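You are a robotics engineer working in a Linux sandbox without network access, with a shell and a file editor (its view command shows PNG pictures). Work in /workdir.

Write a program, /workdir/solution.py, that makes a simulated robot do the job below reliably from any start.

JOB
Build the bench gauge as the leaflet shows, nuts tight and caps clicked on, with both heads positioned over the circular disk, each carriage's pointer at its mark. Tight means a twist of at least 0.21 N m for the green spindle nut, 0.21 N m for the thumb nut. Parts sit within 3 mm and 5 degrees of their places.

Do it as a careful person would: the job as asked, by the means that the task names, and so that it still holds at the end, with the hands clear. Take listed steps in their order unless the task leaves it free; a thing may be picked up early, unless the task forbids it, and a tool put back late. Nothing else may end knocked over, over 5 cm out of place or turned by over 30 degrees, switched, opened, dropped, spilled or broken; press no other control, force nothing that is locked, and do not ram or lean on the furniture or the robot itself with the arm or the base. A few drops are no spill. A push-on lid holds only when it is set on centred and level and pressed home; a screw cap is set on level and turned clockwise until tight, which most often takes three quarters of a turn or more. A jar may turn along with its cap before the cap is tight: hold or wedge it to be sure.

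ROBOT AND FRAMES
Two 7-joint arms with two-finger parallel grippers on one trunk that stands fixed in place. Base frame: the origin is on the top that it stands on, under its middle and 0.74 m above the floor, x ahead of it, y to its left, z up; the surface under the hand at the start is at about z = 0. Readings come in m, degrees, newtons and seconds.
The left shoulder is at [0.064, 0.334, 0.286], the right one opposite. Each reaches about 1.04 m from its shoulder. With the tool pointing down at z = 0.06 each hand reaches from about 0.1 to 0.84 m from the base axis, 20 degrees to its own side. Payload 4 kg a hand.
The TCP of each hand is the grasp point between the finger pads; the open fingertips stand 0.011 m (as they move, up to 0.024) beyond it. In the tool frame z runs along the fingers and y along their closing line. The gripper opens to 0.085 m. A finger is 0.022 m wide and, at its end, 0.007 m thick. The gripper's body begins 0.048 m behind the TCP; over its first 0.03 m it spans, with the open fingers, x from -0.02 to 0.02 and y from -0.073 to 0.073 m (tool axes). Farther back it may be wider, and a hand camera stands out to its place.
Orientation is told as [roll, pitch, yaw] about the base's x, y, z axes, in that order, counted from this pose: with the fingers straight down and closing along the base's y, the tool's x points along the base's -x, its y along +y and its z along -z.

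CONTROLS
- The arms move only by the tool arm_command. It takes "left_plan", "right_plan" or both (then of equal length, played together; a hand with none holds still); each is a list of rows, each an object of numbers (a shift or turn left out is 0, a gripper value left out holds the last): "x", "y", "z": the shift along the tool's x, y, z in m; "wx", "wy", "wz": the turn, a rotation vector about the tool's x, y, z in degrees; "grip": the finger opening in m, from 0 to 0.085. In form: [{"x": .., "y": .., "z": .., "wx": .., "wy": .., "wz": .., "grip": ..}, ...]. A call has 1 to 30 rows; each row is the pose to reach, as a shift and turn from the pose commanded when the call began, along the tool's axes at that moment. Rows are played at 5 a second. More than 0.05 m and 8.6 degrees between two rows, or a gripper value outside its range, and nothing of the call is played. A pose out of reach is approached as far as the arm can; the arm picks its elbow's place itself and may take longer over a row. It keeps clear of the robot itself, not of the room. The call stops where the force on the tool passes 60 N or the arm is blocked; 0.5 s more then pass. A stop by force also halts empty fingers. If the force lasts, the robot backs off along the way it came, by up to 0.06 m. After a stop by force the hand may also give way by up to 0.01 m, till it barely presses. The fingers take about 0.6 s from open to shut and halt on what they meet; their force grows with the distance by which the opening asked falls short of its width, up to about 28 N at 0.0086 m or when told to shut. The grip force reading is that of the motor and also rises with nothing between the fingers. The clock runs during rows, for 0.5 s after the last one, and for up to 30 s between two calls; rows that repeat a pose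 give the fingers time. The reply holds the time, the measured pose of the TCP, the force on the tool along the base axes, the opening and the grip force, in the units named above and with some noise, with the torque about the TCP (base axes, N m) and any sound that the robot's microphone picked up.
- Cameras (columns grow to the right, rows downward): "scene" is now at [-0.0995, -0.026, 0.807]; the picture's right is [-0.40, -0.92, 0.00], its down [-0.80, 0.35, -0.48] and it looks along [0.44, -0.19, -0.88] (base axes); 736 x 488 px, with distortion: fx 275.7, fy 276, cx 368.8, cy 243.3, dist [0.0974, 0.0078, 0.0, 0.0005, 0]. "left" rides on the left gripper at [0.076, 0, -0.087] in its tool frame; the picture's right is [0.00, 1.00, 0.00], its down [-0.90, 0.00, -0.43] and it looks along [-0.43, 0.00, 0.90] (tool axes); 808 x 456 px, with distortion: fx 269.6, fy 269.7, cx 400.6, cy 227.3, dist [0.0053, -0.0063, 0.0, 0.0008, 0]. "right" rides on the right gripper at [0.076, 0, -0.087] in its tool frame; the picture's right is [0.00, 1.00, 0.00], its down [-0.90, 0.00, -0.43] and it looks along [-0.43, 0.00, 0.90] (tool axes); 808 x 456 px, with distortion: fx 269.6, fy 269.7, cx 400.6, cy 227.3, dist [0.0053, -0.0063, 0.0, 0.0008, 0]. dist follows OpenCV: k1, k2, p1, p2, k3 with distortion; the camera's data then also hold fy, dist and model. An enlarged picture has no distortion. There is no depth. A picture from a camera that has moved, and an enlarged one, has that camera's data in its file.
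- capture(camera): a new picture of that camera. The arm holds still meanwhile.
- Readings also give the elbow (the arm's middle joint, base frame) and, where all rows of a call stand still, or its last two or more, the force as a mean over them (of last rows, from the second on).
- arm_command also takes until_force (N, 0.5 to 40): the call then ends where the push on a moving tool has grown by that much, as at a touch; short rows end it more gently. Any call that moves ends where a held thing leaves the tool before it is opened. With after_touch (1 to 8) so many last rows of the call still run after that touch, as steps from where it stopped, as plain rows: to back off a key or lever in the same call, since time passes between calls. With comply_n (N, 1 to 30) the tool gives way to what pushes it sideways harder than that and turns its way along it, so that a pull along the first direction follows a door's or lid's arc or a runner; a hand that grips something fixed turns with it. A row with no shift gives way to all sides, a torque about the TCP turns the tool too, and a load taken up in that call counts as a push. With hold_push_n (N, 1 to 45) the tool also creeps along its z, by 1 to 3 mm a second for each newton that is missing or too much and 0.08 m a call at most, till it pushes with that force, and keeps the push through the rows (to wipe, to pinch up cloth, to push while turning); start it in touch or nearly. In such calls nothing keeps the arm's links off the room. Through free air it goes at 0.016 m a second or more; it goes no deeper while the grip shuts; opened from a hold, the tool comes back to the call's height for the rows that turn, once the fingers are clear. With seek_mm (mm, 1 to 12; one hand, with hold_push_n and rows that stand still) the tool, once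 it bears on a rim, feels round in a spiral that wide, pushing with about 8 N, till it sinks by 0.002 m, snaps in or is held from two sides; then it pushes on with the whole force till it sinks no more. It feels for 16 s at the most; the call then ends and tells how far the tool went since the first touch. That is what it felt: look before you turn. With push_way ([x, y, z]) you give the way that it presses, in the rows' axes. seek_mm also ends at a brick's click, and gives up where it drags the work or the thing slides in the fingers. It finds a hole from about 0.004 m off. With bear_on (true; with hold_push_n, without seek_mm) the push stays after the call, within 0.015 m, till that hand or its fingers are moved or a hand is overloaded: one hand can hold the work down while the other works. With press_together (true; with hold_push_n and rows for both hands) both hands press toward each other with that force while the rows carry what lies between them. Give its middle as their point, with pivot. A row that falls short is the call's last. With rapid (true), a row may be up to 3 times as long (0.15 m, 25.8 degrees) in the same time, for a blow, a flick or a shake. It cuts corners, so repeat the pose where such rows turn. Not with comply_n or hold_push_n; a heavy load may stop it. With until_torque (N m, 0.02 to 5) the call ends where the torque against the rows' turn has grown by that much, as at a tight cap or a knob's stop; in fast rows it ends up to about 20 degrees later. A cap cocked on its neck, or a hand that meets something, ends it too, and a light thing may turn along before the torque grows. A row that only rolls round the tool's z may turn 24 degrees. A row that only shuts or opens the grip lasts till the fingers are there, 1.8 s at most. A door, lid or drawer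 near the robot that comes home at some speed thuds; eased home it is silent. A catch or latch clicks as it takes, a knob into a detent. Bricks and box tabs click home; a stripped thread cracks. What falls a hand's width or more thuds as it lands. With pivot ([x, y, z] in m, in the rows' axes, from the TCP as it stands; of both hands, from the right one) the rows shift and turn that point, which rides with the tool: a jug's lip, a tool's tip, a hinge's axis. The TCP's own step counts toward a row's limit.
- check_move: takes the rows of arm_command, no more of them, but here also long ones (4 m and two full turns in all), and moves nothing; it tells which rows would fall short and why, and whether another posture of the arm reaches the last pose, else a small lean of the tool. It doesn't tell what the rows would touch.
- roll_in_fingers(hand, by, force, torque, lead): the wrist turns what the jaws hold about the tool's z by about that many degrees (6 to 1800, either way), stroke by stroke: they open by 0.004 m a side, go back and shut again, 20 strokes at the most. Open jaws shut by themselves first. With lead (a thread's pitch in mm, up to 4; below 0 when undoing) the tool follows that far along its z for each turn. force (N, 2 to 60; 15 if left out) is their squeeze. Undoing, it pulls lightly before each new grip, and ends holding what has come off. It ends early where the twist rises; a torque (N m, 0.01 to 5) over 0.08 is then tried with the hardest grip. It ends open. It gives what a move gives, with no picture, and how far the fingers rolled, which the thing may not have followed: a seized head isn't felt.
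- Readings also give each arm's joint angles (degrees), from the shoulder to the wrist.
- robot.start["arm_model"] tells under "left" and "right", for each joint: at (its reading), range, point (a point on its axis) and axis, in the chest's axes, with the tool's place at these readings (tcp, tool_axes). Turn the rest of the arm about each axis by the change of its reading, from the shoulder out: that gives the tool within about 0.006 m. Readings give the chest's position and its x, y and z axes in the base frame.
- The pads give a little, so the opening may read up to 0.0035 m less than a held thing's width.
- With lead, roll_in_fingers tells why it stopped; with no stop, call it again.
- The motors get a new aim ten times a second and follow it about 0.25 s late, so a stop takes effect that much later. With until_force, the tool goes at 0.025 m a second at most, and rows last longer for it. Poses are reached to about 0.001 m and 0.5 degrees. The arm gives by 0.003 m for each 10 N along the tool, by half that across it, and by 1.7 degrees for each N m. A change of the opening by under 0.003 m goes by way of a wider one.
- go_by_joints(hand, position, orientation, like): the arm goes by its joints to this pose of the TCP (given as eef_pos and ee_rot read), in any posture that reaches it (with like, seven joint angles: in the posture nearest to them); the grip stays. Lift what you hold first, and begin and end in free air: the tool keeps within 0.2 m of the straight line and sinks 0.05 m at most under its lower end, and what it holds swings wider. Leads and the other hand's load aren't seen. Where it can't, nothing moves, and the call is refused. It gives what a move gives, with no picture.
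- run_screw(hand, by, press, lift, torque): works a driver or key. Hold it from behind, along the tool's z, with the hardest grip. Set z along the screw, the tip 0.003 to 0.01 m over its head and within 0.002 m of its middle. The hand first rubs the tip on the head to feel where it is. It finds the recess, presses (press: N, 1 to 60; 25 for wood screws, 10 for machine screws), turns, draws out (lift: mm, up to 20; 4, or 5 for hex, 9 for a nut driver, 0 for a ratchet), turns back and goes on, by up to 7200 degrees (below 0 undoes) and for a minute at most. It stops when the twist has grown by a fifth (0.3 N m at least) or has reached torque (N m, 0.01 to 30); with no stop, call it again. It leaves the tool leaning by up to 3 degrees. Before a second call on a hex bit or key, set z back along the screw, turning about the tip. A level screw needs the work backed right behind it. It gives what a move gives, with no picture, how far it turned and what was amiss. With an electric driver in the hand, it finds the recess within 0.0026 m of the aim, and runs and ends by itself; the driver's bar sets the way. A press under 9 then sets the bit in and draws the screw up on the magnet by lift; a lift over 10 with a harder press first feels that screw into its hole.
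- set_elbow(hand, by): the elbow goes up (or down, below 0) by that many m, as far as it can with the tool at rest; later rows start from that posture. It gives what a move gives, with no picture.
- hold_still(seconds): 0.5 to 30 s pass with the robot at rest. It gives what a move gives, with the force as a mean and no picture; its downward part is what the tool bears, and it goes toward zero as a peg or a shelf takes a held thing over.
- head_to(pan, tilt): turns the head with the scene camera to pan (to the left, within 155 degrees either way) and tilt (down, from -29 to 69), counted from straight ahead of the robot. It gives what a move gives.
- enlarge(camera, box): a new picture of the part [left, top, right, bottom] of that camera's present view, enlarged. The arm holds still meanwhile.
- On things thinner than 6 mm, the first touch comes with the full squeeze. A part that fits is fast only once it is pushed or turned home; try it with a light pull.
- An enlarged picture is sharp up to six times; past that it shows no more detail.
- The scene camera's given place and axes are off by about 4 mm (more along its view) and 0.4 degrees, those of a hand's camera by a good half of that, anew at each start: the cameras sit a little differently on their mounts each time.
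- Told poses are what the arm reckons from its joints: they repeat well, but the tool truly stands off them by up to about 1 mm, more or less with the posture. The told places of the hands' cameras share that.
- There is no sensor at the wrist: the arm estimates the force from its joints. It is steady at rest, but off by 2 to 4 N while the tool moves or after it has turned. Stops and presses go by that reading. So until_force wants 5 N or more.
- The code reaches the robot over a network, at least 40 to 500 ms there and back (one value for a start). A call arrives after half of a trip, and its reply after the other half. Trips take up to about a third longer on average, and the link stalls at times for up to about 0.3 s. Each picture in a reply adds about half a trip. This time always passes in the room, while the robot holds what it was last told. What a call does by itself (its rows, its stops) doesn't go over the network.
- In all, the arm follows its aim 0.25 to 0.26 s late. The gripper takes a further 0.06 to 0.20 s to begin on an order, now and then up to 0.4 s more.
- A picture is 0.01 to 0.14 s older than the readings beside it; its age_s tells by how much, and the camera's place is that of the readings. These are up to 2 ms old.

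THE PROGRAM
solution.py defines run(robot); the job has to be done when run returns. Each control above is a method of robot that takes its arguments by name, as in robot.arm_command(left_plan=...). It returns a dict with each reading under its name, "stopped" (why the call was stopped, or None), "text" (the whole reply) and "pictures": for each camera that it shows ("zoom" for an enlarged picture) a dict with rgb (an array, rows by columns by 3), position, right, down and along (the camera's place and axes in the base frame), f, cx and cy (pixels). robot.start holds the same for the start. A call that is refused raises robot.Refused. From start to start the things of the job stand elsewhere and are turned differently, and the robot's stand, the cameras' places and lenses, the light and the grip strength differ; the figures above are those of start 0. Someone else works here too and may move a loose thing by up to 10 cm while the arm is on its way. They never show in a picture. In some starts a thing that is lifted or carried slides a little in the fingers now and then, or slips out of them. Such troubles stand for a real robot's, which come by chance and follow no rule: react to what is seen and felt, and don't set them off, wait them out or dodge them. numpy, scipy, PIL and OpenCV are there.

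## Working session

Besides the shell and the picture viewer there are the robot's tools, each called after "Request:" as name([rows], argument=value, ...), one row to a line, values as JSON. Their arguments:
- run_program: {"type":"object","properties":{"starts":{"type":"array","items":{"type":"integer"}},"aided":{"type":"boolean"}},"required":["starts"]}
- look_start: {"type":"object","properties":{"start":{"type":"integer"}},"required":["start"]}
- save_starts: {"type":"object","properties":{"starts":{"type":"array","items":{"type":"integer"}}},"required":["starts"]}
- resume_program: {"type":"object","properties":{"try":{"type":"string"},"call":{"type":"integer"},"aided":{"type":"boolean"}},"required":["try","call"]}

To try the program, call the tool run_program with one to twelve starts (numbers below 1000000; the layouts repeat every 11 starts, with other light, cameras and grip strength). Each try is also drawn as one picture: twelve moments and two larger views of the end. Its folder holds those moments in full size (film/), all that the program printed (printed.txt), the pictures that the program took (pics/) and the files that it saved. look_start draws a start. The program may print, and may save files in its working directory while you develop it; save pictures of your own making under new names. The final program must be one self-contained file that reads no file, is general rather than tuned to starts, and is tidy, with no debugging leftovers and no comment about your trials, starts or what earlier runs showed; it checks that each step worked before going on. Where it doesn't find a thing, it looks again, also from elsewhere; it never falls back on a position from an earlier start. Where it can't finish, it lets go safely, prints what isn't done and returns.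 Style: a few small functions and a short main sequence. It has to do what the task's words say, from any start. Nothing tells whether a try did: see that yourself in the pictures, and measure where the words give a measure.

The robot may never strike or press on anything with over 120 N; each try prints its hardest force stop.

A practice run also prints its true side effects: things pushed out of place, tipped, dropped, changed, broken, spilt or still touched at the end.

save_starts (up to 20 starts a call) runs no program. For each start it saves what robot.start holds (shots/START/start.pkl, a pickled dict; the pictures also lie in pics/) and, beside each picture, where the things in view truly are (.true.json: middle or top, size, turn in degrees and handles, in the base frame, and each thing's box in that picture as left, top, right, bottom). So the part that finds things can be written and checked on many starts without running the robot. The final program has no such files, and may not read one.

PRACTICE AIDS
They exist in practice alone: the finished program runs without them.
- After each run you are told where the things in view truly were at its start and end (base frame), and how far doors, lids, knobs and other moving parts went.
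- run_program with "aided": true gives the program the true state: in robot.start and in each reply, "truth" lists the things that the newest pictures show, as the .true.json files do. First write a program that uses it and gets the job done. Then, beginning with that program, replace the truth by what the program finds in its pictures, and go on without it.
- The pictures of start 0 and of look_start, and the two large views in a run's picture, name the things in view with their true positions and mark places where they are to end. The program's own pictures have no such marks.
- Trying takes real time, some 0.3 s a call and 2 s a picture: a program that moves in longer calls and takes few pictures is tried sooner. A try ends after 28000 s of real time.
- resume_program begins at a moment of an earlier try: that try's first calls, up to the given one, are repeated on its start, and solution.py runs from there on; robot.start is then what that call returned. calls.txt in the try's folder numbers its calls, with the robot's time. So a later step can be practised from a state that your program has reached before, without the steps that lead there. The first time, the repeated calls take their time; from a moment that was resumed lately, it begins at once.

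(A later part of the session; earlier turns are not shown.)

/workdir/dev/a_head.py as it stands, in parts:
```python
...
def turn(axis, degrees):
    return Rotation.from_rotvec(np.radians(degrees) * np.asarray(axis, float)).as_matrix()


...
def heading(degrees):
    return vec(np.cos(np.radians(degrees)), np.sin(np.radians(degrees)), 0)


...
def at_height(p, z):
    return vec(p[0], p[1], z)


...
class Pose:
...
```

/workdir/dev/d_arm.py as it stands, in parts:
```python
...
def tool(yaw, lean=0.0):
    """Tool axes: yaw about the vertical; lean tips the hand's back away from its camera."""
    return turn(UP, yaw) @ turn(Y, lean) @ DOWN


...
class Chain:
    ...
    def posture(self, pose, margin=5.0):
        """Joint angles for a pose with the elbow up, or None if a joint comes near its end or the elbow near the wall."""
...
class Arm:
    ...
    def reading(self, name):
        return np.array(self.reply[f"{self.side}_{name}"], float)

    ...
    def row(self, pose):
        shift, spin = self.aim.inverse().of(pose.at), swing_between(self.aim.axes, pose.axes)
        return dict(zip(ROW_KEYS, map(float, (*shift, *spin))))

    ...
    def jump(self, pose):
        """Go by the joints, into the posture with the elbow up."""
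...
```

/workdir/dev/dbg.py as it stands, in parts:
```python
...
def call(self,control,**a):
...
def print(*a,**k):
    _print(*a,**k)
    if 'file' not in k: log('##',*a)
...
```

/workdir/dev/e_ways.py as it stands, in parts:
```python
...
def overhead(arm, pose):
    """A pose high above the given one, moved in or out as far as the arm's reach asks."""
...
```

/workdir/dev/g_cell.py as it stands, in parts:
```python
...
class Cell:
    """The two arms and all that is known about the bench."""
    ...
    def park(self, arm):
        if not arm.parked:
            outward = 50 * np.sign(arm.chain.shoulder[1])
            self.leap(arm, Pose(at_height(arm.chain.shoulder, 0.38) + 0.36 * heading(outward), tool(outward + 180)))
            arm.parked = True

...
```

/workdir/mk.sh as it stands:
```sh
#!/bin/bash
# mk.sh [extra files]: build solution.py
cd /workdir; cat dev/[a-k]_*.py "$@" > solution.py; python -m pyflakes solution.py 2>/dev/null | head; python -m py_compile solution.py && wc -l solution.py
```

```bash
cd /workdir; sed -n '/^1[67][0-9] /,/^190 /p' runs/022_start6/log.txt | head -42 | cut -c1-420 | grep -v "^1[78][0-9] r check.*" | tail -22; grep -n "^174 \|^189 " runs/022_start6/log.txt | cut -c1-500; grep -v check runs/022_start6/log.txt | tail -30 | cut -c1-200
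```

```text
160 r arm_c  t 328.7 [ 284.9 -220.1  117.3] [0.0, -14.6, 179.8] F [-0.9, -0.5, -2.1] w 0.0235 j3 -25.2 j7 -28.5 ex 0.223 tz -0.09 
161 r arm_c  t 330.0 [ 299.  -219.8  170.6] [0.0, -14.6, 179.7] F [-1.3, -1.0, -0.8] w 0.0235 j3 -26.3 j7 -25.4 ex 0.185 tz -0.12 
163 r look 33
confirm disk rest [ 275.9 -219.8   60. ] yaw 179.6 tilt 0.0 s 0.77 [-0.3175 -0.2756  0.    ]
164 r arm_c  t 333.4 [ 299.6 -220.2  300.2] [0.0, -14.5, 179.7] F [-0.9, 0.4, -0.6] w 0.0235 j3 -26.3 j7 -21.5 ex 0.1061 tz 0.03 
165 r go_by  t 337.3 [ 295.8 -202.9  299.8] [0.1, 14.9, 149.8] F [1.9, -0.9, -1.8] w 0.0235 j3 -2.7 j7 -79.9 ex 0.0189 tz 0.14 
166 r check every row is in reach
167 r arm_c  t 339.6 [ 295.2 -203.1  185.6] [0.0, 15.0, 150.2] F [1.3, 0.1, -0.6] w 0.0851 j3 -4.5 j7 -90.3 ex 0.073 tz 0.13 
169 r look 34
base turntable [ 325.2 -219.6   50. ] yaw -179.6 tilt 0.0 s 0.70 [0.5548 0.2916 0.    ]
170 r arm_c  t 346.2 [ 295.3 -203.1  300.3] [-0.1, 15.0, 150.2] F [2.4, -0.3, -0.7] w 0.0851 j3 -1.2 j7 -79.9 ex 0.018 tz -0.06 
171 r go_by  t 352.4 [ 130.4 -429.8  299.8] [0.2, -44.8, 89.7] F [-0.7, -1.8, 4.6] w 0.0851 j3 3.5 j7 -9.7 ex 0.0731 tz -0.23 
173 r arm_c  t 354.7 [ 130.  -429.3   89.1] [-0.3, -45.1, 90.2] F [-0.3, -1.3, 3.3] w 0.0235 j3 15.0 j7 8.0 ex 0.1588 tz -0.25 
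177 r arm_c  t 359.9 [ 130. -429.   85.] [-0.3, -45.1, 90.2] F [0.1, -1.9, 5.3] w 0.0235 j3 14.8 j7 8.3 ex 0.1601 tz -0.03 
181 r arm_c  t 368.8 [ 147.1 -431.9   84.6] [19.8, -44.9, 75.3] F [-1.2, -0.3, 4.6] w 0.0304 j3 24.3 j7 -3.7 ex 0.2449 tz -0.22 
185 r arm_c  t 374.8 [ 147.3 -432.3  300.1] [19.8, -44.9, 75.1] F [-1.6, -0.7, 4.2] w 0.0304 j3 12.7 j7 -23.6 ex 0.111 tz -0.43 
186 r go_by  t 377.4 [ 131.7 -433.9  299.7] [-19.7, -45.1, 119.9] F [-0.1, -3.0, 2.8] w 0.0304 j3 2.3 j7 10.4 ex 0.0809 tz -0.31 
188 r arm_c  t 379.7 [ 131.7 -434.2   84.1] [-20.3, -45.0, 120.3] F [-0.4, -3.3, 3.1] w 0.0304 j3 16.0 j7 28.4 ex 0.1781 tz -0.11 
190 r check right hand would fall short: row 3, 4 (row 3: the arm would meet the robot's body; short by 0.036 m and 0.0 degrees; another posture of the arm reaches the last pose)
193:174 r check right hand would fall short: row 1, 2 (row 1: the arm would meet the robot's body; short by 0.016 m and 0.0 degrees; another posture of the arm reaches the last pose)
208:189 r check right hand would fall short: row 3, 4 (row 3: the arm would meet the robot's body; short by 0.036 m and 0.0 degrees; another posture of the arm reaches the last pose)
932 r go_by  t 1844.3 [ 132.1 -434.   299.6] [-19.6, -45.2, 119.5] F [0.8, -4.1, 3.6] w 0.0304 j3 3.5 j7 10.5 ex 0.0819 tz -0.07 
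934 r arm_c  t 1846.6 [ 131.8 -433.3   85. ] [-20.0, -44.9, 120.0] F [1.9, -3.0, 3.0] w 0.0304 j3 16.0 j7 28.1 ex 0.1771 tz 0.19 
938 r arm_c  t 1855.4 [ 130.5 -430.3   89.6] [-0.2, -44.9, 90.2] F [0.7, -2.5, 4.4] w 0.0231 j3 23.0 j7 13.4 ex 0.186 tz -0.15 
942 r arm_c  t 1861.7 [ 130.6 -430.   300.1] [-0.2, -44.7, 90.3] F [0.1, -1.5, 4.1] w 0.0231 j3 15.0 j7 -7.1 ex 0.0839 tz -0.18 
943 r go_by  t 1863.2 [ 129.8 -429.8  299.9] [-0.2, -44.9, 90.2] F [0.5, -1.8, 4.2] w 0.0231 j3 2.5 j7 -9.4 ex 0.0721 tz -0.15 
945 r arm_c  t 1865.5 [ 129.7 -429.2   85.2] [0.2, -45.1, 90.0] F [0.7, -1.9, 4.3] w 0.0231 j3 16.4 j7 8.9 ex 0.1661 tz 0.0 
949 r arm_c  t 1875.8 [ 147.5 -431.9   83.8] [20.2, -45.0, 74.8] F [-1.3, -1.3, 3.6] w 0.0304 j3 26.1 j7 -2.6 ex 0.252 tz -0.26 
953 r arm_c  t 1882.3 [ 146.6 -431.8  300.4] [20.1, -44.8, 74.8] F [-0.7, -0.7, 4.2] w 0.0304 j3 19.4 j7 -22.0 ex 0.1201 tz -0.25 
954 r go_by  t 1884.9 [ 131.7 -433.5  299.5] [-19.8, -45.0, 119.8] F [1.7, -1.9, 2.6] w 0.0304 j3 3.6 j7 10.8 ex 0.0821 tz 0.09 
956 r arm_c  t 1887.2 [ 131.9 -434.1   83.9] [-20.2, -45.1, 120.1] F [-0.7, -2.5, 4.4] w 0.0304 j3 18.3 j7 29.9 ex 0.1861 tz -0.33 
960 r arm_c  t 1893.2 [ 146.9 -432.5   84.7] [19.8, -44.8, 75.4] F [-1.5, -1.2, 4.7] w 0.0304 j3 27.6 j7 -1.4 ex 0.2559 tz -0.36 
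964 r arm_c  t 1899.4 [ 146.6 -431.9  300.4] [19.9, -44.8, 75.3] F [-0.8, -0.1, 4.9] w 0.0304 j3 16.3 j7 -22.6 ex 0.116 tz -0.25 
965 r go_by  t 1902.0 [ 131.7 -434.   299.5] [-20.1, -44.8, 120.2] F [0.4, -2.7, 3.9] w 0.0304 j3 2.9 j7 11.0 ex 0.0808 tz -0.11 
967 r arm_c  t 1904.3 [ 131.5 -434.2   85.2] [-20.1, -44.8, 120.2] F [0.7, -2.7, 3.7] w 0.0304 j3 17.8 j7 29.6 ex 0.1827 tz 0.05 
971 r arm_c  t 1924.3 [ 130.5 -429.8   85.5] [0.1, -45.0, 89.6] F [1.1, -2.1, 4.3] w 0.0231 j3 24.7 j7 14.8 ex 0.1941 tz 0.04 
975 r arm_c  t 1930.3 [ 130.5 -429.3  299.6] [0.2, -44.9, 89.7] F [0.2, -1.8, 4.2] w 0.0231 j3 17.7 j7 -6.9 ex 0.0871 tz -0.08 
976 r go_by  t 1932.0 [ 130.6 -429.7  299.4] [0.2, -45.0, 89.7] F [0.4, -2.1, 4.2] w 0.0231 j3 3.1 j7 -9.7 ex 0.073 tz -0.23 
978 r arm_c  t 1934.3 [ 129.8 -429.4   89.8] [0.1, -45.1, 89.9] F [-0.5, -1.3, 3.8] w 0.0231 j3 15.2 j7 7.7 ex 0.16 tz -0.15 
982 r arm_c  t 1943.3 [ 146.9 -431.6   84.1] [19.9, -44.9, 75.2] F [-0.9, -1.1, 4.7] w 0.0304 j3 24.5 j7 -3.6 ex 0.246 tz -0.29 
986 r arm_c  t 1950.1 [ 146.4 -431.8  300.3] [19.8, -44.6, 75.3] F [-1.2, -0.2, 2.8] w 0.0304 j3 12.3 j7 -23.8 ex 0.11 tz -0.33 
987 r go_by  t 1952.7 [ 131.5 -434.2  299.8] [-19.9, -44.8, 120.1] F [1.2, -2.6, 3.7] w 0.0304 j3 2.4 j7 10.7 ex 0.0799 tz -0.08 
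989 r arm_c  t 1955.0 [ 132.  -433.5   84.1] [-20.1, -45.2, 120.2] F [1.1, -2.4, 3.4] w 0.0304 j3 17.9 j7 29.6 ex 0.1851 tz 0.06 
993 r arm_c  t 1962.3 [ 147.2 -431.9   84.8] [19.9, -44.8, 75.1] F [-1.4, -0.9, 4.6] w 0.0304 j3 27.3 j7 -1.7 ex 0.255 tz -0.48 
997 r arm_c  t 1969.2 [ 146.8 -431.5  300.7] [19.8, -44.8, 75.1] F [0.2, -0.2, 3.7] w 0.0304 j3 16.5 j7 -22.7 ex 0.1151 tz -0.29 
998 r go_by  t 1971.9 [ 131.7 -434.1  300.1] [-19.9, -44.8, 120.1] F [0.3, -2.9, 3.3] w 0.0304 j3 4.1 j7 11.1 ex 0.083 tz -0.13 
1000 r arm_c  t 1974.2 [ 131.7 -433.3   84.6] [-19.9, -45.2, 120.0] F [-0.1, -2.0, 3.4] w 0.0304 j3 17.6 j7 29.2 ex 0.1842 tz -0.25 
## no grasp was found for the disk rest
## Not done: disk rests and all that follows, because the disk rest could not be fitted.
1004 r arm_c  t 1981.0 [ 131.4 -433.5  300. ] [-20.2, -44.9, 120.1] F [0.1, -1.4, 3.3] w 0.0304 j3 4.7 j7 11.4 ex 0.083 tz -0.17 
1005 r go_by  t 1983.2 [ 294.1 -610.8  379.7] [-0.1, -0.2, 129.8] F [1.8, -0.5, 0.3] w 0.0304 j3 1.3 j7 0.4 ex 0.09 tz -0.07 
```

```bash
cd /workdir; n=$(grep -n "===== brackets" runs/022_start3/log.txt | head -1 | cut -d: -f1); sed -n "$n,$((n+95))p" runs/022_start3/log.txt | cut -c1-290
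```

```text
===== brackets 750.0 1337
402 r arm_c  t 751.6 [ 214.1 -177.9  279.6] [0.2, 14.9, -179.7] F [-0.3, 0.7, 0.8] w 0.0851 j3 3.9 j7 -71.7 ex 0.0209 tz 0.03 
404 r look 58
base blue carriage [ 248.7 -178.4    0. ] yaw -0.0 tilt 0.0 s 0.71 [ 0.6471  0.0006 -0.    ]
405 r arm_c  t 755.0 [ 214.  -178.7  299.7] [0.1, 15.0, -179.9] F [-0.4, 0.6, 0.4] w 0.0851 j3 3.5 j7 -70.6 ex 0.0171 tz -0.03 
406 r go_by  t 761.6 [ 179.1 -571.6  299.8] [0.0, 0.2, 73.4] F [1.2, 0.7, 2.2] w 0.0851 j3 1.1 j7 -42.9 ex 0.041 tz 0.02 
407 r check every row is in reach
408 r arm_c  t 763.6 [ 179.4 -570.9  105.6] [0.0, -0.1, 72.9] F [1.4, 0.7, 3.4] w 0.0505 j3 -0.4 j7 -43.1 ex 0.106 tz 0.1 
409 r check every row is in reach
411 r look 59
take head bracket [ 191.2 -533.9    0. ] yaw -106.9 tilt 0.0 s 0.65 was head bracket [ 190.7 -533.1    0. ] yaw -106.8 tilt 0.0 s 0.70 right lean 0 0.049999999999999996
412 r arm_c  t 766.9 [ 179.6 -571.8   47. ] [0.1, -0.2, 72.9] F [-0.3, -0.4, 2.8] w 0.0505 j3 0.1 j7 -42.5 ex 0.139 tz 0.34 
413 r arm_c {'until_force': 10} t 768.3 [ 179.7 -572.3   25.9] [0.0, -0.2, 72.9] F [0.8, 0.4, 0.5] w 0.0505 j3 0.1 j7 -42.3 ex 0.1511 tz -0.22 
414 r arm_c  t 769.8 [ 179.7 -572.2   25.8] [0.0, -0.1, 73.4] F [1.2, 0.6, 0.5] w 0.036 j3 0.0 j7 -42.0 ex 0.1511 tz -0.27 
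415 r check every row is in reach
416 r arm_c  t 774.6 [ 244.2 -390.8  210.5] [0.5, 0.4, 122.4] F [0.0, 1.5, -1.4] w 0.0 j3 -21.5 j7 -34.2 ex 0.0079 tz -0.26 ['stopped in row 17 (right hand): the held thing left the tool']
## the right arm stopped: stopped in row 17 (right hand): the held thing left the tool; the commanded pose is now the measured one
417 r arm_c  t 775.8 [ 244.2 -390.9  210.4] [0.5, 0.4, 122.4] F [0.2, 1.3, -1.1] w 0.0436 j3 -21.5 j7 -34.2 ex 0.008 tz -0.26 
418 r arm_c  t 777.2 [ 244.  -391.2  300.2] [0.5, 0.5, 122.3] F [0.0, 0.2, -1.3] w 0.0436 j3 -17.4 j7 -30.9 ex -0.029 tz -0.39 
419 r go_by  t 782.8 [ 215.8 -178.3  299.8] [0.1, 14.8, -179.9] F [0.0, 0.5, -1.0] w 0.0436 j3 2.2 j7 -68.9 ex 0.0119 tz -0.32 
420 r check every row is in reach
421 r arm_c  t 784.0 [ 214.8 -178.5  279.2] [-0.2, 15.0, 180.0] F [0.2, 0.5, -1.5] w 0.0851 j3 1.8 j7 -70.1 ex 0.0119 tz -0.31 
423 r look 60
base blue carriage [ 248.6 -178.3    0. ] yaw 0.0 tilt 0.0 s 0.72 [-0.1306  0.1376  0.    ]
424 r arm_c  t 789.1 [ 214.8 -178.5  299.9] [-0.3, 15.0, 179.9] F [-2.2, 1.5, -3.6] w 0.0851 j3 1.6 j7 -68.8 ex 0.0089 tz -0.39 
425 r go_by  t 796.1 [ 138.6 -457.7  300.3] [0.2, -44.9, 89.9] F [1.1, 0.5, -2.3] w 0.0851 j3 3.5 j7 -9.8 ex 0.08 tz -0.05 
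426 r check every row is in reach
427 r arm_c  t 798.1 [ 137.8 -457.9   82.9] [0.0, -45.1, 90.1] F [2.2, 0.6, -2.5] w 0.0502 j3 17.0 j7 8.3 ex 0.172 tz -0.1 
428 r check every row is in reach
430 r look 61
take head bracket [ 138.5 -384.1    0. ] yaw 90.1 tilt 0.0 s 0.61 was head bracket [ 138.2 -383.8    0. ] yaw 90.0 tilt 0.0 s 0.78 right lean 45 0.049999999999999996
431 r arm_c  t 801.4 [ 139.  -417.2   41.7] [0.0, -45.1, 90.1] F [1.6, 1.1, -2.9] w 0.0502 j3 13.8 j7 12.1 ex 0.1838 tz -0.05 
432 r arm_c {'until_force': 10} t 802.8 [ 139.  -401.8   26.1] [0.0, -45.1, 90.1] F [-0.6, -0.2, 0.8] w 0.0502 j3 12.1 j7 13.9 ex 0.1871 tz 0.01 
433 r arm_c  t 803.6 [ 139.1 -402.2   26.2] [0.0, -45.0, 90.1] F [-0.9, -0.3, 0.6] w 0.0502 j3 12.1 j7 13.9 ex 0.187 tz -0.03 
434 r arm_c  t 804.3 [ 138.  -401.5   26.1] [0.0, -45.0, 90.1] F [-0.4, -0.6, 1.0] w 0.0502 j3 12.1 j7 14.1 ex 0.186 tz -0.13 
435 r arm_c  t 805.1 [ 138.  -401.5   26.1] [0.0, -45.0, 90.1] F [-0.8, -0.5, 1.1] w 0.0502 j3 12.1 j7 14.1 ex 0.186 tz -0.17 
436 r arm_c  t 805.9 [ 139.2 -402.1   26.2] [0.0, -45.0, 90.1] F [-1.5, 0.1, 1.2] w 0.0502 j3 12.1 j7 13.9 ex 0.187 tz -0.05 
437 r arm_c  t 807.0 [ 139.  -402.2   27.1] [0.1, -45.0, 90.0] F [-1.1, 0.1, 3.1] w 0.036 j3 12.2 j7 13.7 ex 0.1871 tz -0.26 
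438 r check every row is in reach
439 r arm_c  t 811.2 [ 272.7 -552.9   40.2] [0.4, -45.1, 134.5] F [-1.9, 0.1, -1.1] w 0.036 j3 9.2 j7 6.3 ex 0.3238 tz -0.18 
441 r look 62
inhand head bracket [(0.53, array([ 0.2, -0. ,  0. ]), 0.0), (0.8, array([12.9,  0. , 12.1]), 16.5)]
442 r arm_c  t 814.3 [ 280.7 -560.5   43.7] [0.0, -61.3, 135.0] F [-0.1, 0.6, 0.0] w 0.036 j3 8.8 j7 6.2 ex 0.3521 tz 0.06 
443 r arm_c {'until_force': 6} t 815.3 [ 280.5 -560.6   36.2] [0.0, -61.4, 135.0] F [0.3, 0.0, 2.7] w 0.036 j3 8.8 j7 6.2 ex 0.3533 tz 0.04 
444 r arm_c  t 816.8 [ 280.5 -560.7   35.7] [0.0, -61.2, 135.0] F [0.7, -2.0, 1.0] w 0.0436 j3 8.8 j7 6.2 ex 0.353 tz -0.14 
445 r arm_c  t 817.8 [ 295.5 -576.8   47.5] [0.1, -61.3, 134.9] F [-0.2, 0.5, -0.2] w 0.0436 j3 9.0 j7 6.1 ex 0.3529 tz 0.0 
446 r arm_c  t 818.9 [ 329.7 -610.1   73.6] [0.0, -61.3, 135.0] F [-1.0, -0.9, 0.3] w 0.0436 j3 9.2 j7 5.6 ex 0.3549 tz -0.25 
447 r arm_c  t 821.6 [ 333.8 -614.    77.2] [0.0, -61.3, 134.9] F [-1.0, 0.2, -0.1] w 0.0436 j3 -0.8 j7 0.2 ex 0.337 tz -0.07 ['right hand out of reach, approached as far as the arm can: row 1 (row 1: joint 6 at its end (1 is at the shoulder); short by 0.024 m and 0.0 degrees)']
448 r arm_c  t 822.8 [ 335.3 -616.    31.2] [0.3, -56.6, 134.8] F [0.2, -2.2, 5.0] w 0.0436 j3 -0.3 j7 0.4 ex 0.339 tz -0.22 ['stopped in row 3 (right hand): the force on the tool passed its limit at 67 N (the readings are from after the stop)']
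## the right arm stopped: the pose is out of its reach
449 r arm_c  t 825.5 [ 350.6 -631.7   56.8] [0.0, -57.7, 135.0] F [0.5, -0.9, -0.2] w 0.0436 j3 -5.3 j7 -1.7 ex 0.333 tz -0.1 ['right hand out of reach, approached as far as the arm can: row 2 (row 2: joint 6 at its end (1 is at the shoulder); short by 0.073 m and 1.0 degrees)']
450 r arm_c  t 826.6 [ 354.7 -634.6   22.1] [0.0, -52.9, 135.1] F [1.1, -2.7, 4.6] w 0.0436 j3 -4.7 j7 -1.6 ex 0.3341 tz -0.04 ['stopped in row 3 (right hand): the force on the tool passed its limit at 64 N (the readings are from after the stop)']
## the right arm stopped: the pose is out of its reach
451 r arm_c  t 828.7 [ 367.  -646.8   35. ] [0.0, -54.8, 134.9] F [-0.2, -1.0, 0.4] w 0.0436 j3 0.6 j7 0.9 ex 0.347 tz -0.22 ['right hand out of reach, approached as far as the arm can: row 1 (row 1: joint 6 at its end (1 is at the shoulder); short by 0.007 m and 0.0 degrees)']
452 r arm_c  t 829.9 [ 370.7 -650.5   22.3] [0.1, -53.6, 134.9] F [1.1, -1.9, 3.2] w 0.0436 j3 -4.7 j7 -1.2 ex 0.3399 tz -0.21 ['right hand out of reach, approached as far as the arm can: row 2 (row 2: joint 6 at its end (1 is at the shoulder); short by 0.031 m and 1.0 degrees)', 'stopped 
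## the right arm stopped: the pose is out of its reach
453 r arm_c  t 831.9 [ 369.7 -649.6   22.1] [0.1, -54.4, 134.9] F [0.6, -0.9, 0.6] w 0.0436 j3 -1.8 j7 0.0 ex 0.3451 tz -0.04 ['right hand out of reach, approached as far as the arm can: row 1 (row 1: joint 6 at its end (1 is at the shoulder); short by 0.029 m and 0.0 degrees)']
454 r arm_c  t 833.5 [ 371.  -652.2   22.2] [0.0, -53.7, 134.9] F [0.6, -0.7, 2.6] w 0.0436 j3 -4.3 j7 -0.9 ex 0.341 tz -0.07 ['right hand out of reach, approached as far as the arm can: row 2 (row 2: joint 6 at its end (1 is at the shoulder); short by 0.037 m and 1.0 degrees)', 'stopped i
## the right arm stopped: the pose is out of its reach
455 r arm_c  t 835.5 [ 370.5 -651.7   22.1] [0.0, -54.3, 135.0] F [0.1, -1.4, 0.1] w 0.0436 j3 -3.2 j7 -0.4 ex 0.343 tz -0.09 ['right hand out of reach, approached as far as the arm can: row 1 (row 1: joint 6 at its end (1 is at the shoulder); short by 0.029 m and 0.0 degrees)']
456 r arm_c  t 836.6 [ 370.8 -651.7   22. ] [0.0, -54.3, 134.9] F [-8.1, 6.2, 47.9] w 0.0439 j3 6.3 j7 3.1 ex 0.3551 tz -0.06 ['right hand out of reach, approached as far as the arm can: row 2 (row 2: joint 6 at its end (1 is at the shoulder); short by 0.041 m and 1.0 degrees)']
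## the right arm stopped: the pose is out of its reach
457 r arm_c  t 838.6 [ 370.8 -651.8   22. ] [0.0, -54.3, 134.9] F [-9.5, 8.2, 46.5] w 0.0439 j3 0.2 j7 0.8 ex 0.347 tz -0.08 ['right hand out of reach, approached as far as the arm can: row 1 (row 1: joint 6 at its end (1 is at the shoulder); short by 0.028 m and 0.0 degrees)']
458 r arm_c  t 839.6 [ 372.2 -653.2   22.2] [0.0, -53.4, 135.0] F [0.1, -2.1, 3.0] w 0.0439 j3 0.4 j7 0.9 ex 0.347 tz -0.12 ['right hand out of reach, approached as far as the arm can: row 1 (row 1: joint 6 at its end (1 is at the shoulder); short by 0.02 m and 0.0 degrees)', 'stopped in r
## the right arm stopped: the pose is out of its reach
459 r arm_c  t 842.0 [ 371.4 -652.4   22.1] [0.0, -54.3, 134.9] F [0.5, -2.6, 3.8] w 0.0439 j3 0.4 j7 0.9 ex 0.3481 tz -0.26 ['right hand out of reach, approached as far as the arm can: row 1 (row 1: joint 6 at its end (1 is at the shoulder); short by 0.03 m and 0.0 degrees)']
460 r arm_c  t 842.9 [ 371.5 -652.6   22. ] [0.0, -54.3, 135.0] F [-5.6, 5.9, 22.6] w 0.0439 j3 -5.3 j7 -1.2 ex 0.3399 tz -0.07 ['right hand out of reach, approached as far as the arm can: row 1 (row 1: joint 6 at its end (1 is at the shoulder); short by 0.031 m and 1.0 degrees)']
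## the right arm stopped: the pose is out of its reach
461 r arm_c  t 844.8 [ 371.7 -652.8   22. ] [-0.1, -54.3, 134.9] F [-7.7, 6.9, 20.6] w 0.0436 j3 -1.9 j7 0.0 ex 0.345 tz -0.26 ['right hand out of reach, approached as far as the arm can: row 1 (row 1: joint 6 at its end (1 is at the shoulder); short by 0.028 m and 0.0 degrees)']
462 r arm_c  t 845.7 [ 372.  -653.2   21.9] [0.0, -54.3, 134.7] F [-13.1, 8.8, 45.2] w 0.0439 j3 6.2 j7 2.9 ex 0.355 tz -0.12 ['right hand out of reach, approached as far as the arm can: row 1 (row 1: joint 6 at its end (1 is at the shoulder); short by 0.011 m and 1.0 degrees)']
## the right arm stopped: the pose is out of its reach
463 r arm_c  t 847.5 [ 372.  -653.2   21.9] [0.0, -54.3, 134.8] F [-14.8, 13.6, 41.0] w 0.0439 j3 6.2 j7 2.9 ex 0.355 tz 0.0 ['right hand out of reach, approached as far as the arm can: row 1 (row 1: joint 6 at its end (1 is at the shoulder); short by 0.025 m and 1.0 degrees)']
464 r arm_c  t 848.6 [ 372.9 -654.2   22.1] [0.0, -53.7, 134.9] F [0.3, -1.4, 3.8] w 0.0436 j3 -2.1 j7 -0.1 ex 0.3441 tz -0.09 ['right hand out of reach, approached as far as the arm can: row 1 (row 1: joint 6 at its end (1 is at the shoulder); short by 0.021 m and 0.0 degrees)', 'stopped 
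## the right arm stopped: the pose is out of its reach
465 r arm_c  t 850.4 [ 372.7 -654.1   22. ] [0.0, -54.3, 134.8] F [0.7, -1.4, 3.0] w 0.0439 j3 -2.0 j7 -0.1 ex 0.3449 tz -0.12 ['right hand out of reach, approached as far as the arm can: row 1 (row 1: joint 6 at its end (1 is at the shoulder); short by 0.03 m and 0.0 degrees)']
466 r arm_c  t 851.2 [ 372.7 -654.1   22. ] [0.0, -54.3, 134.8] F [0.7, -1.4, 3.0] w 0.0439 j3 -2.0 j7 -0.1 ex 0.3449 tz -0.11 ['right hand out of reach, approached as far as the arm can: row 1 (row 1: joint 6 at its end (1 is at the shoulder); short by 0.04 m and 0.0 degrees)']
## the right arm stopped: the pose is out of its reach
467 r arm_c  t 853.1 [ 372.7 -654.    22. ] [0.0, -54.3, 134.8] F [0.8, -1.4, 3.0] w 0.0439 j3 -2.0 j7 -0.1 ex 0.3449 tz -0.13 ['right hand out of reach, approached as far as the arm can: row 1 (row 1: joint 6 at its end (1 is at the shoulder); short by 0.03 m and 0.0 degrees)']
468 r arm_c  t 853.8 [ 372.7 -654.    22. ] [0.0, -54.3, 134.8] F [0.9, -1.4, 3.0] w 0.0439 j3 -2.0 j7 -0.1 ex 0.3449 tz -0.1 ['right hand out of reach, approached as far as the arm can: row 1 (row 1: joint 6 at its end (1 is at the shoulder); short by 0.04 m and 0.0 degrees)']
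## the right arm stopped: the pose is out of its reach
469 r arm_c  t 855.6 [ 372.7 -654.    22. ] [0.0, -54.3, 134.8] F [0.8, -1.4, 2.9] w 0.0439 j3 -2.0 j7 -0.1 ex 0.3449 tz -0.12 ['right hand out of reach, approached as far as the arm can: row 1 (row 1: joint 6 at its end (1 is at the shoulder); short by 0.03 m and 0.0 degrees)']
470 r arm_c  t 856.4 [ 372.7 -654.    22. ] [0.0, -54.3, 134.8] F [0.8, -1.3, 3.0] w 0.0439 j3 -2.0 j7 -0.1 ex 0.3449 tz -0.09 ['right hand out of reach, approached as far as the arm can: row 1 (row 1: joint 6 at its end (1 is at the shoulder); short by 0.04 m and 0.0 degrees)']
## the right arm stopped: the pose is out of its reach
## no grasp was found for the head bracket
471 r arm_c  t 857.3 [ 372.7 -654.    22. ] [0.0, -54.3, 134.8] F [0.8, -1.3, 3.0] w 0.0439 j3 -2.0 j7 -0.1 ex 0.3449 tz -0.07 ['right hand out of reach, approached as far as the arm can: row 1 (row 1: joint 6 at its end (1 is at the shoulder); short by 0.03 m and 0.0 degrees)']
472 r arm_c  t 858.1 [ 372.7 -654.    22. ] [0.0, -54.3, 134.8] F [0.8, -1.3, 3.1] w 0.0439 j3 -2.0 j7 -0.1 ex 0.3449 tz -0.08 ['right hand out of reach, approached as far as the arm can: row 1 (row 1: joint 6 at its end (1 is at the shoulder); short by 0.04 m and 0.0 degrees)']
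## the right arm stopped: the pose is out of its reach
473 r arm_c  t 859.0 [ 372.7 -654.    22. ] [0.0, -54.3, 134.8] F [0.9, -1.3, 3.0] w 0.0439 j3 -2.0 j7 -0.1 ex 0.3449 tz -0.1 ['right hand out of reach, approached as far as the arm can: row 1 (row 1: joint 6 at its end (1 is at the shoulder); short by 0.03 m and 0.0 degrees)']
474 r arm_c  t 859.8 [ 372.7 -654.    22. ] [0.0, -54.3, 134.8] F [0.9, -1.3, 3.1] w 0.0439 j3 -2.0 j7 -0.1 ex 0.3449 tz -0.08 ['right hand out of reach, approached as far as the arm can: row 1 (row 1: joint 6 at its end (1 is at the shoulder); short by 0.04 m and 0.0 degrees)']
## the right arm stopped: the pose is out of its reach
475 r arm_c  t 860.7 [ 372.7 -654.    22. ] [0.0, -54.3, 134.8] F [1.0, -1.3, 2.9] w 0.0439 j3 -2.0 j7 -0.1 ex 0.3449 tz -0.09 ['right hand out of reach, approached as far as the arm can: row 1 (row 1: joint 6 at its end (1 is at the shoulder); short by 0.03 m and 0.0 degrees)']
476 r arm_c  t 861.4 [ 372.7 -654.    22. ] [0.0, -54.3, 134.8] F [1.0, -1.3, 3.0] w 0.0439 j3 -2.0 j7 -0.1 ex 0.3449 tz -0.1 ['right hand out of reach, approached as far as the arm can: row 1 (row 1: joint 6 at its end (1 is at the shoulder); short by 0.04 m and 0.0 degrees)']
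## the right arm stopped: the pose is out of its reach
477 r arm_c  t 862.4 [ 372.7 -654.    22. ] [0.0, -54.3, 134.8] F [1.1, -1.4, 3.0] w 0.0439 j3 -2.0 j7 -0.1 ex 0.3449 tz -0.1 ['right hand out of reach, approached as far as the arm can: row 1 (row 1: joint 6 at its end (1 is at the shoulder); short by 0.03 m and 0.0 degrees)']
478 r arm_c  t 863.1 [ 372.7 -654.    22. ] [0.0, -54.3, 134.8] F [1.1, -1.3, 3.0] w 0.0439 j3 -2.0 j7 -0.1 ex 0.3449 tz -0.1 ['right hand out of reach, approached as far as the arm can: row 1 (row 1: joint 6 at its end (1 is at the shoulder); short by 0.04 m and 0.0 degrees)']
## the right arm stopped: the pose is out of its reach
```

```bash
cd /workdir; for f in runs/0[01]*/log.txt runs/02[01]*/log.txt runs/022_start{0,1,4,5,7,8,9,10}/log.txt; do grep -H -B1 -A2 "out of reach, appr" $f | head -8 | cut -c1-330; done 2>/dev/null | head -50
```

```text
runs/019_start5/log.txt-194 l arm_c  t 382.5 [  84.1 -245.    33.9] [0.0, -14.8, -105.3] F [-0.6, 0.5, 0.8] w 0.016 j3 -2.1  
runs/019_start5/log.txt:195 l arm_c  t 386.2 [  83.2 -245.5  136.7] [0.0, -14.8, -105.3] F [-0.3, 1.9, -1.7] w 0.016 j3 0.3  ['left hand out of reach, approached as far as the arm can: row 6 (row 6: the arm would meet the other arm; short by 0.026 m and 0.0 degrees)']
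runs/019_start5/log.txt-## the left arm stopped: it fell short
runs/019_start5/log.txt-## Not done: disk rests and all that follows, because the disk rest could not be put down.
runs/019_start5/log.txt:196 l arm_c  t 387.4 [  83.2 -245.   136.3] [0.0, -14.8, -105.3] F [-0.7, 1.7, -1.2] w 0.016 j3 0.3  ['left hand out of reach, approached as far as the arm can: row 2 (row 2: the arm would meet the other arm; short by 0.082 m and 0.0 degrees)']
runs/020_start0/log.txt-1 l go_by  t 7.8 [294.6 609.4 380.3] [0.0, -0.1, -129.9] F [1.0, -0.1, 1.8] w 0.0852 j3 5.2 j7 0.8 ex 0.0918 tz 0.08 
runs/020_start0/log.txt:2 r set_e {'by': 0.3} t 9.2 [ 429.1 -457.4  365.9] [-0.1, -0.1, 0.1] F [-0.8, -0.3, -0.6] w 0.0852 j3 45.0 j7 -151.1 ex 0.1511 tz 0.0 ['right hand out of reach, approached as far as the arm can: row 1']
runs/020_start0/log.txt-3 r go_by  t 13.1 [ 269.8 -220.4  379.6] [-0.1, -0.2, 120.0] F [0.8, 0.0, 5.0] w 0.0852 j3 1.5 j7 -87.5 ex -0.0049 tz 0.12 
runs/020_start0/log.txt-4 r check every row is in reach
--
runs/020_start0/log.txt-104 r arm_c  t 184.6 [ 324.8 -170.2  300. ] [-0.1, 0.0, -76.4] F [-0.1, -0.2, -3.5] w 0.0403 j3 -84.4 j7 54.3 ex 0.1329 tz -0.3 
runs/020_start0/log.txt:105 r set_e {'by': 0.3} t 185.7 [ 324.8 -170.3  299.9] [-0.2, 0.0, -76.4] F [0.2, -0.5, -3.5] w 0.0403 j3 -77.8 j7 59.7 ex 0.114 tz -0.24 ['right hand out of reach, approached as far as the arm can: row 1']
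runs/020_start0/log.txt-106 r go_by  t 189.8 [ 355.7 -152.2  299.7] [0.0, -14.9, -150.0] F [-1.7, 0.2, -1.4] w 0.0403 j3 -0.8 j7 -0.9 ex 0.1689 tz -0.16 
runs/020_start1/log.txt-1 l go_by  t 8.2 [295.8 608.7 379.6] [0.0, 0.0, -130.0] F [5.0, 2.1, -6.1] w 0.0851 j3 1.5 j7 0.2 ex 0.09 tz -0.07 
runs/020_start1/log.txt:2 r set_e {'by': 0.3} t 9.7 [ 435.3 -451.9  409.4] [-0.1, -0.2, 0.0] F [0.1, 0.3, -0.7] w 0.0851 j3 40.4 j7 -153.4 ex 0.1511 tz -0.1 ['right hand out of reach, approached as far as the arm can: row 1']
runs/020_start1/log.txt-3 r go_by  t 13.8 [ 269.7 -219.8  380.4] [0.0, 0.1, 119.9] F [-0.2, 0.5, 0.1] w 0.0851 j3 2.6 j7 -88.4 ex -0.0039 tz -0.34 
runs/020_start1/log.txt-4 r check every row is in reach
--
runs/020_start1/log.txt-103 r arm_c  t 187.0 [ 326.2 -219.6  300.2] [0.1, 0.0, -85.3] F [0.0, -2.1, 0.9] w 0.0412 j3 -92.9 j7 60.1 ex 0.082 tz 0.08 
runs/020_start1/log.txt:104 r set_e {'by': 0.3} t 188.2 [ 326.  -219.5  300. ] [0.0, -0.1, -85.3] F [-0.2, -1.5, -0.3] w 0.0412 j3 -87.8 j7 70.3 ex 0.0561 tz 0.12 ['right hand out of reach, approached as far as the arm can: row 1']
runs/020_start1/log.txt-105 r go_by  t 193.3 [ 362.  -220.1  300.1] [0.0, -14.8, 179.9] F [0.4, -1.8, -0.5] w 0.0412 j3 -1.4 j7 -15.5 ex 0.155 tz -0.04 
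runs/021_start0/log.txt-61 r arm_c  t 110.1 [ 200.3 -210.7  266.9] [-0.3, 15.0, -179.9] F [3.0, 0.2, 0.1] w 0.0852 j3 -22.2 j7 -42.0 ex -0.111 tz -0.09 
runs/021_start0/log.txt:62 r set_e {'by': 0.3} t 111.3 [ 200.3 -211.   266.8] [-0.2, 15.1, -179.9] F [2.3, -0.3, -0.1] w 0.0852 j3 -17.1 j7 -49.6 ex -0.0861 tz -0.01 ['right hand out of reach, approached as far as the arm can: row 1']
runs/021_start0/log.txt-64 r look 14
runs/021_start0/log.txt-pointer red mark [ 248.7 -211.8    0. ] yaw 0.2 tilt 0.0 s 0.92 red carriage [ 248.8 -211.5    0. ] yaw 0.2 tilt 0.0 s 0.71
runs/021_start0/log.txt-65 r arm_c  t 113.6 [ 214.9 -212.   279.2] [-0.2, 15.0, -179.9] F [1.7, 0.4, 0.4] w 0.0852 j3 -14.4 j7 -46.9 ex -0.0811 tz -0.07 
runs/021_start0/log.txt:66 r set_e {'by': 0.3} t 114.5 [ 214.8 -212.1  279.2] [-0.2, 15.1, -179.9] F [1.7, 0.3, 0.5] w 0.0852 j3 -14.4 j7 -47.0 ex -0.082 tz -0.06 ['right hand out of reach, approached as far as the arm can: row 1']
runs/021_start0/log.txt-68 r look 15
runs/021_start0/log.txt-base red carriage [ 248.1 -211.6    0. ] yaw -0.1 tilt 0.0 s 0.75 [-0.7254 -0.0778  0.    ]
runs/021_start1/log.txt-64 r arm_c  t 120.0 [ 203.7 -250.4  297.2] [0.9, 13.2, 149.4] F [-1.4, 0.7, 1.3] w 0.0851 j3 -31.9 j7 -46.8 ex -0.1551 tz -0.03 ['the right forearm leant on something, up to 51 N', 'hardest press of base, trunk or arm so far: 61 N', 'stops so far: 1']
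runs/021_start1/log.txt:65 r set_e {'by': 0.3} t 120.9 [ 204.7 -251.5  298.6] [0.8, 13.5, 148.8] F [-0.5, -0.6, 1.5] w 0.0851 j3 -31.7 j7 -47.7 ex -0.1551 tz 0.06 ['right hand out of reach, approached as far as the arm can: row 1', 'the right forearm leant on something, up to 62 N', 'hardest press of base, trunk or arm so far: 6
runs/021_start1/log.txt-66 r go_by  t 125.1 [ 213.  -240.5  300.4] [0.0, 14.8, 120.2] F [0.5, 0.7, 0.4] w 0.0851 j3 -2.5 j7 -116.0 ex -0.003 tz -0.14 ['the right forearm leant on something, up to 9 N', 'hardest press of base, trunk or arm so far: 61 N', 'stops so far: 2']
runs/021_start1/log.txt-67 r check every row is in reach
```

```bash
cd /workdir; n=$(grep -n "===== caps" runs/022_start5/log.txt | head -1 | cut -d: -f1); sed -n "$n,\$p" runs/022_start5/log.txt | grep -v "check every\|go_by" | cut -c1-260 | grep -A9 "inhand.*cap" ; for s in 2 10 0; do echo == $s; grep -E "heard|short .*cap" runs/022_start$s/log.txt | cut -c1-260; done
```

```text
inhand filter cap [(0.47, array([ 0., -0.,  0.]), 0.0), (0.47, array([ 0.1, -0. , -0.1]), 0.1)]
755 r arm_c  t 1545.5 [ 324.4 -177.7  239.9] [0.0, 0.0, -149.9] F [1.4, -1.0, -1.0] w 0.0221 j3 -5.5 j7 -0.3 ex 0.0919 tz -0.05 
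756 r arm_c  t 1546.4 [ 324.7 -177.7  240.4] [0.0, 0.1, -150.0] F [1.0, -1.2, -2.6] w 0.0221 j3 -5.5 j7 -0.2 ex 0.0919 tz -0.02 
757 r arm_c {'until_force': 6} t 1548.1 [ 324.6 -178.   229.6] [0.0, 0.0, -150.0] F [-1.3, 1.6, 1.8] w 0.0221 j3 -5.6 j7 -0.3 ex 0.098 tz -0.03 ['stopped in row 3 (right hand): the force on the tool']
short filter cap 1.1998844976016387
758 r arm_c {'until_force': 28} t 1549.8 [ 325.  -177.7  228.1] [0.1, 0.2, -149.9] F [-3.3, -2.5, 19.2] w 0.0221 j3 -5.6 j7 -0.4 ex 0.098 tz 0.02 ['heard: snap']
759 r arm_c  t 1551.1 [ 325.1 -177.6  228.1] [0.0, 0.1, -150.0] F [0.7, 0.7, 0.9] w 0.0221 j3 -5.6 j7 -0.4 ex 0.098 tz -0.01 
short filter cap -0.30000000000002247 ['heard: snap']
760 r arm_c  t 1552.2 [ 324.9 -177.9  228.9] [0.0, 0.1, -150.0] F [-0.7, 0.4, 0.4] w 0.0296 j3 -5.6 j7 -0.4 ex 0.098 tz 0.02 
761 r arm_c  t 1553.4 [ 324.5 -177.8  253.4] [0.0, 0.2, -150.0] F [-0.2, -1.1, -0.9] w 0.0296 j3 -5.7 j7 -0.1 ex 0.0851 tz 0.03 
--
inhand lamp cap [(0.6, array([ 0.2,  0. , -0. ]), 0.0), (0.61, array([0.1, 0. , 0.2]), 0.3)]
781 r arm_c  t 1582.1 [ 324.9 -263.4  248.5] [-0.2, -0.2, -164.8] F [-0.7, 0.7, 0.9] w 0.0221 j3 -4.1 j7 1.6 ex 0.0578 tz -0.02 
782 r arm_c  t 1583.0 [ 325.3 -262.3  248.7] [-0.1, -0.1, -164.8] F [-0.5, 0.4, 0.7] w 0.0221 j3 -4.2 j7 1.4 ex 0.0591 tz -0.01 
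783 r arm_c  t 1584.0 [ 325.3 -262.4  248.6] [-0.2, -0.1, -164.8] F [-0.4, -0.2, 1.1] w 0.0221 j3 -4.2 j7 1.5 ex 0.0591 tz 0.03 
784 r arm_c  t 1584.9 [ 325.1 -263.4  248.5] [-0.2, -0.1, -164.8] F [-0.1, 1.4, 0.1] w 0.0221 j3 -4.1 j7 1.7 ex 0.0581 tz 0.03 
785 r arm_c  t 1585.8 [ 325.1 -263.3  248.5] [-0.2, -0.1, -164.8] F [0.2, 1.8, 0.5] w 0.0221 j3 -4.1 j7 1.7 ex 0.0581 tz 0.04 
786 r arm_c {'until_force': 6} t 1587.3 [ 324.5 -262.7  236.7] [-0.2, -0.1, -164.8] F [0.2, -1.8, -0.4] w 0.0221 j3 -4.2 j7 1.4 ex 0.0651 tz 0.06 ['heard: snap', 'stopped in row 3 (right hand): the force on the tool']
short lamp cap 0.30042826575291115
787 r arm_c  t 1588.4 [ 324.9 -262.6  237.8] [-0.1, -0.1, -164.8] F [-0.3, -1.8, -0.7] w 0.0299 j3 -4.2 j7 1.4 ex 0.064 tz 0.03 ['heard: pop']
788 r arm_c  t 1589.6 [ 325.2 -262.9  262.7] [-0.2, 0.0, -164.8] F [-0.6, -2.2, -0.2] w 0.0299 j3 -4.1 j7 1.7 ex 0.051 tz -0.02 
== 2
751 r arm_c {'until_force': 6} t 1591.2 [ 325.  -228.3  229.3] [-0.1, -0.2, -164.8] F [0.9, 1.4, -2.1] w 0.022 j3 -2.1 j7 -5.5 ex 0.08 tz -0.22 ['heard: snap', 'stopped in row 3 (right hand): the force on the tool']
short filter cap 0.8988366381736668
short lamp cap 1.299484656881983
776 r arm_c {'until_force': 28} t 1626.2 [ 324.8 -311.6  237.2] [0.0, 0.2, 179.6] F [-5.1, -1.1, 20.6] w 0.0216 j3 -7.6 j7 -3.9 ex 0.054 tz 0.04 ['heard: snap']
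short lamp cap 0.49931953982360056 ['heard: snap']
== 10
short filter cap 1.3005363039847173
724 r arm_c {'until_force': 28} t 1434.8 [ 324.2 -177.8  228.5] [-0.3, 0.2, -149.5] F [-3.7, -2.8, 18.7] w 0.0218 j3 4.0 j7 1.8 ex 0.094 tz 0.05 ['heard: snap']
short filter cap -0.3001616678240393 ['heard: snap']
short lamp cap 6.4000473679967635
751 r arm_c {'hold_push_n': 8, 'seek_mm': 4} t 1469.8 [ 324.7 -261.5  237.3] [0.1, -0.1, -165.3] F [-0.2, -2.7, -0.4] w 0.0218 j3 -15.9 j7 0.0 ex 0.0639 tz -0.22 ['the right tool went since the first touch: [-0.0007, 0.0001, -0.0006]', 'heard: snap', 'stopped 
== 0
short filter cap 1.3001413540905393
708 r arm_c {'until_force': 28} t 1299.0 [ 325.3 -127.9  228.6] [0.1, 0.2, -150.5] F [-3.5, -3.2, 19.0] w 0.0216 j3 -9.3 j7 -9.8 ex 0.1199 tz 0.03 ['heard: snap']
short filter cap 0.5000522418742159 ['heard: snap']
short lamp cap 1.400049544754145
734 r arm_c {'until_force': 28} t 1329.3 [ 324.9 -210.9  237.3] [0.2, -0.2, -150.0] F [-5.5, -1.4, 20.5] w 0.0216 j3 -10.4 j7 4.9 ex 0.0829 tz -0.04 ['heard: snap']
short lamp cap 0.8000495447541278 ['heard: snap']
```

```bash
cd /workdir; cat > dev/t_body.py <<'EOF'


def run(robot):
    import re
    cell = Cell(robot); rng = np.random.default_rng(int(robot.start['pictures']['left']['f']*1000))
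    out = []
    for side, other in (("right", "left"), ("left", "right")):
        arm = cell.arms[side]
        cell.park(cell.arms[other]); arm.parked = False
        print(side, arm.chain.limits)
        n = 0
        while n < 22:
            axes = tool(rng.uniform(0, 360), rng.choice([0, 15, -15, 30, -30, 45, -45, 55, -55])) @ turn(X, rng.choice([0, 0, 20, -20]))
            which = rng.choice(3, p=[.5, .25, .25])
            centre = [arm.chain.shoulder, np.zeros(3), cell.arms[other].chain.shoulder][which]
            a = rng.uniform(-100, 100)
            outer = Pose(at_height(centre, 0.1) + 0.2 * heading(a), axes)
            high = overhead(arm, outer)
            if arm.chain.posture(outer) is None or arm.chain.posture(high) is None or arm.chain.posture(outer + -0.1 * heading(a)) is None: continue
            try: arm.jump(high)
            except Mishap: continue
            n += 1
            for z in (0.03, 0.03, 0.1, 0.1, 0.2, 0.28):
                b = a + rng.uniform(-25, 25)
                poses = [Pose(at_height(centre, z) + (0.21 - 0.006 * k) * heading(b), axes) for k in range(30)]
                text = arm.call("check_move", **{side + "_plan": [arm.row(p) for p in poses]})["text"]
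                out.append((side, int(which), [(p.at, p.axes) for p in poses], text, arm.reading("joint angles")))
        pickle.dump((out, robot.start['arm_model']), open('body.pkl', 'wb'))
        cell.park(arm)
EOF
./mk.sh dev/dbg.py dev/t_body.py
```

```text
1805 solution.py
```

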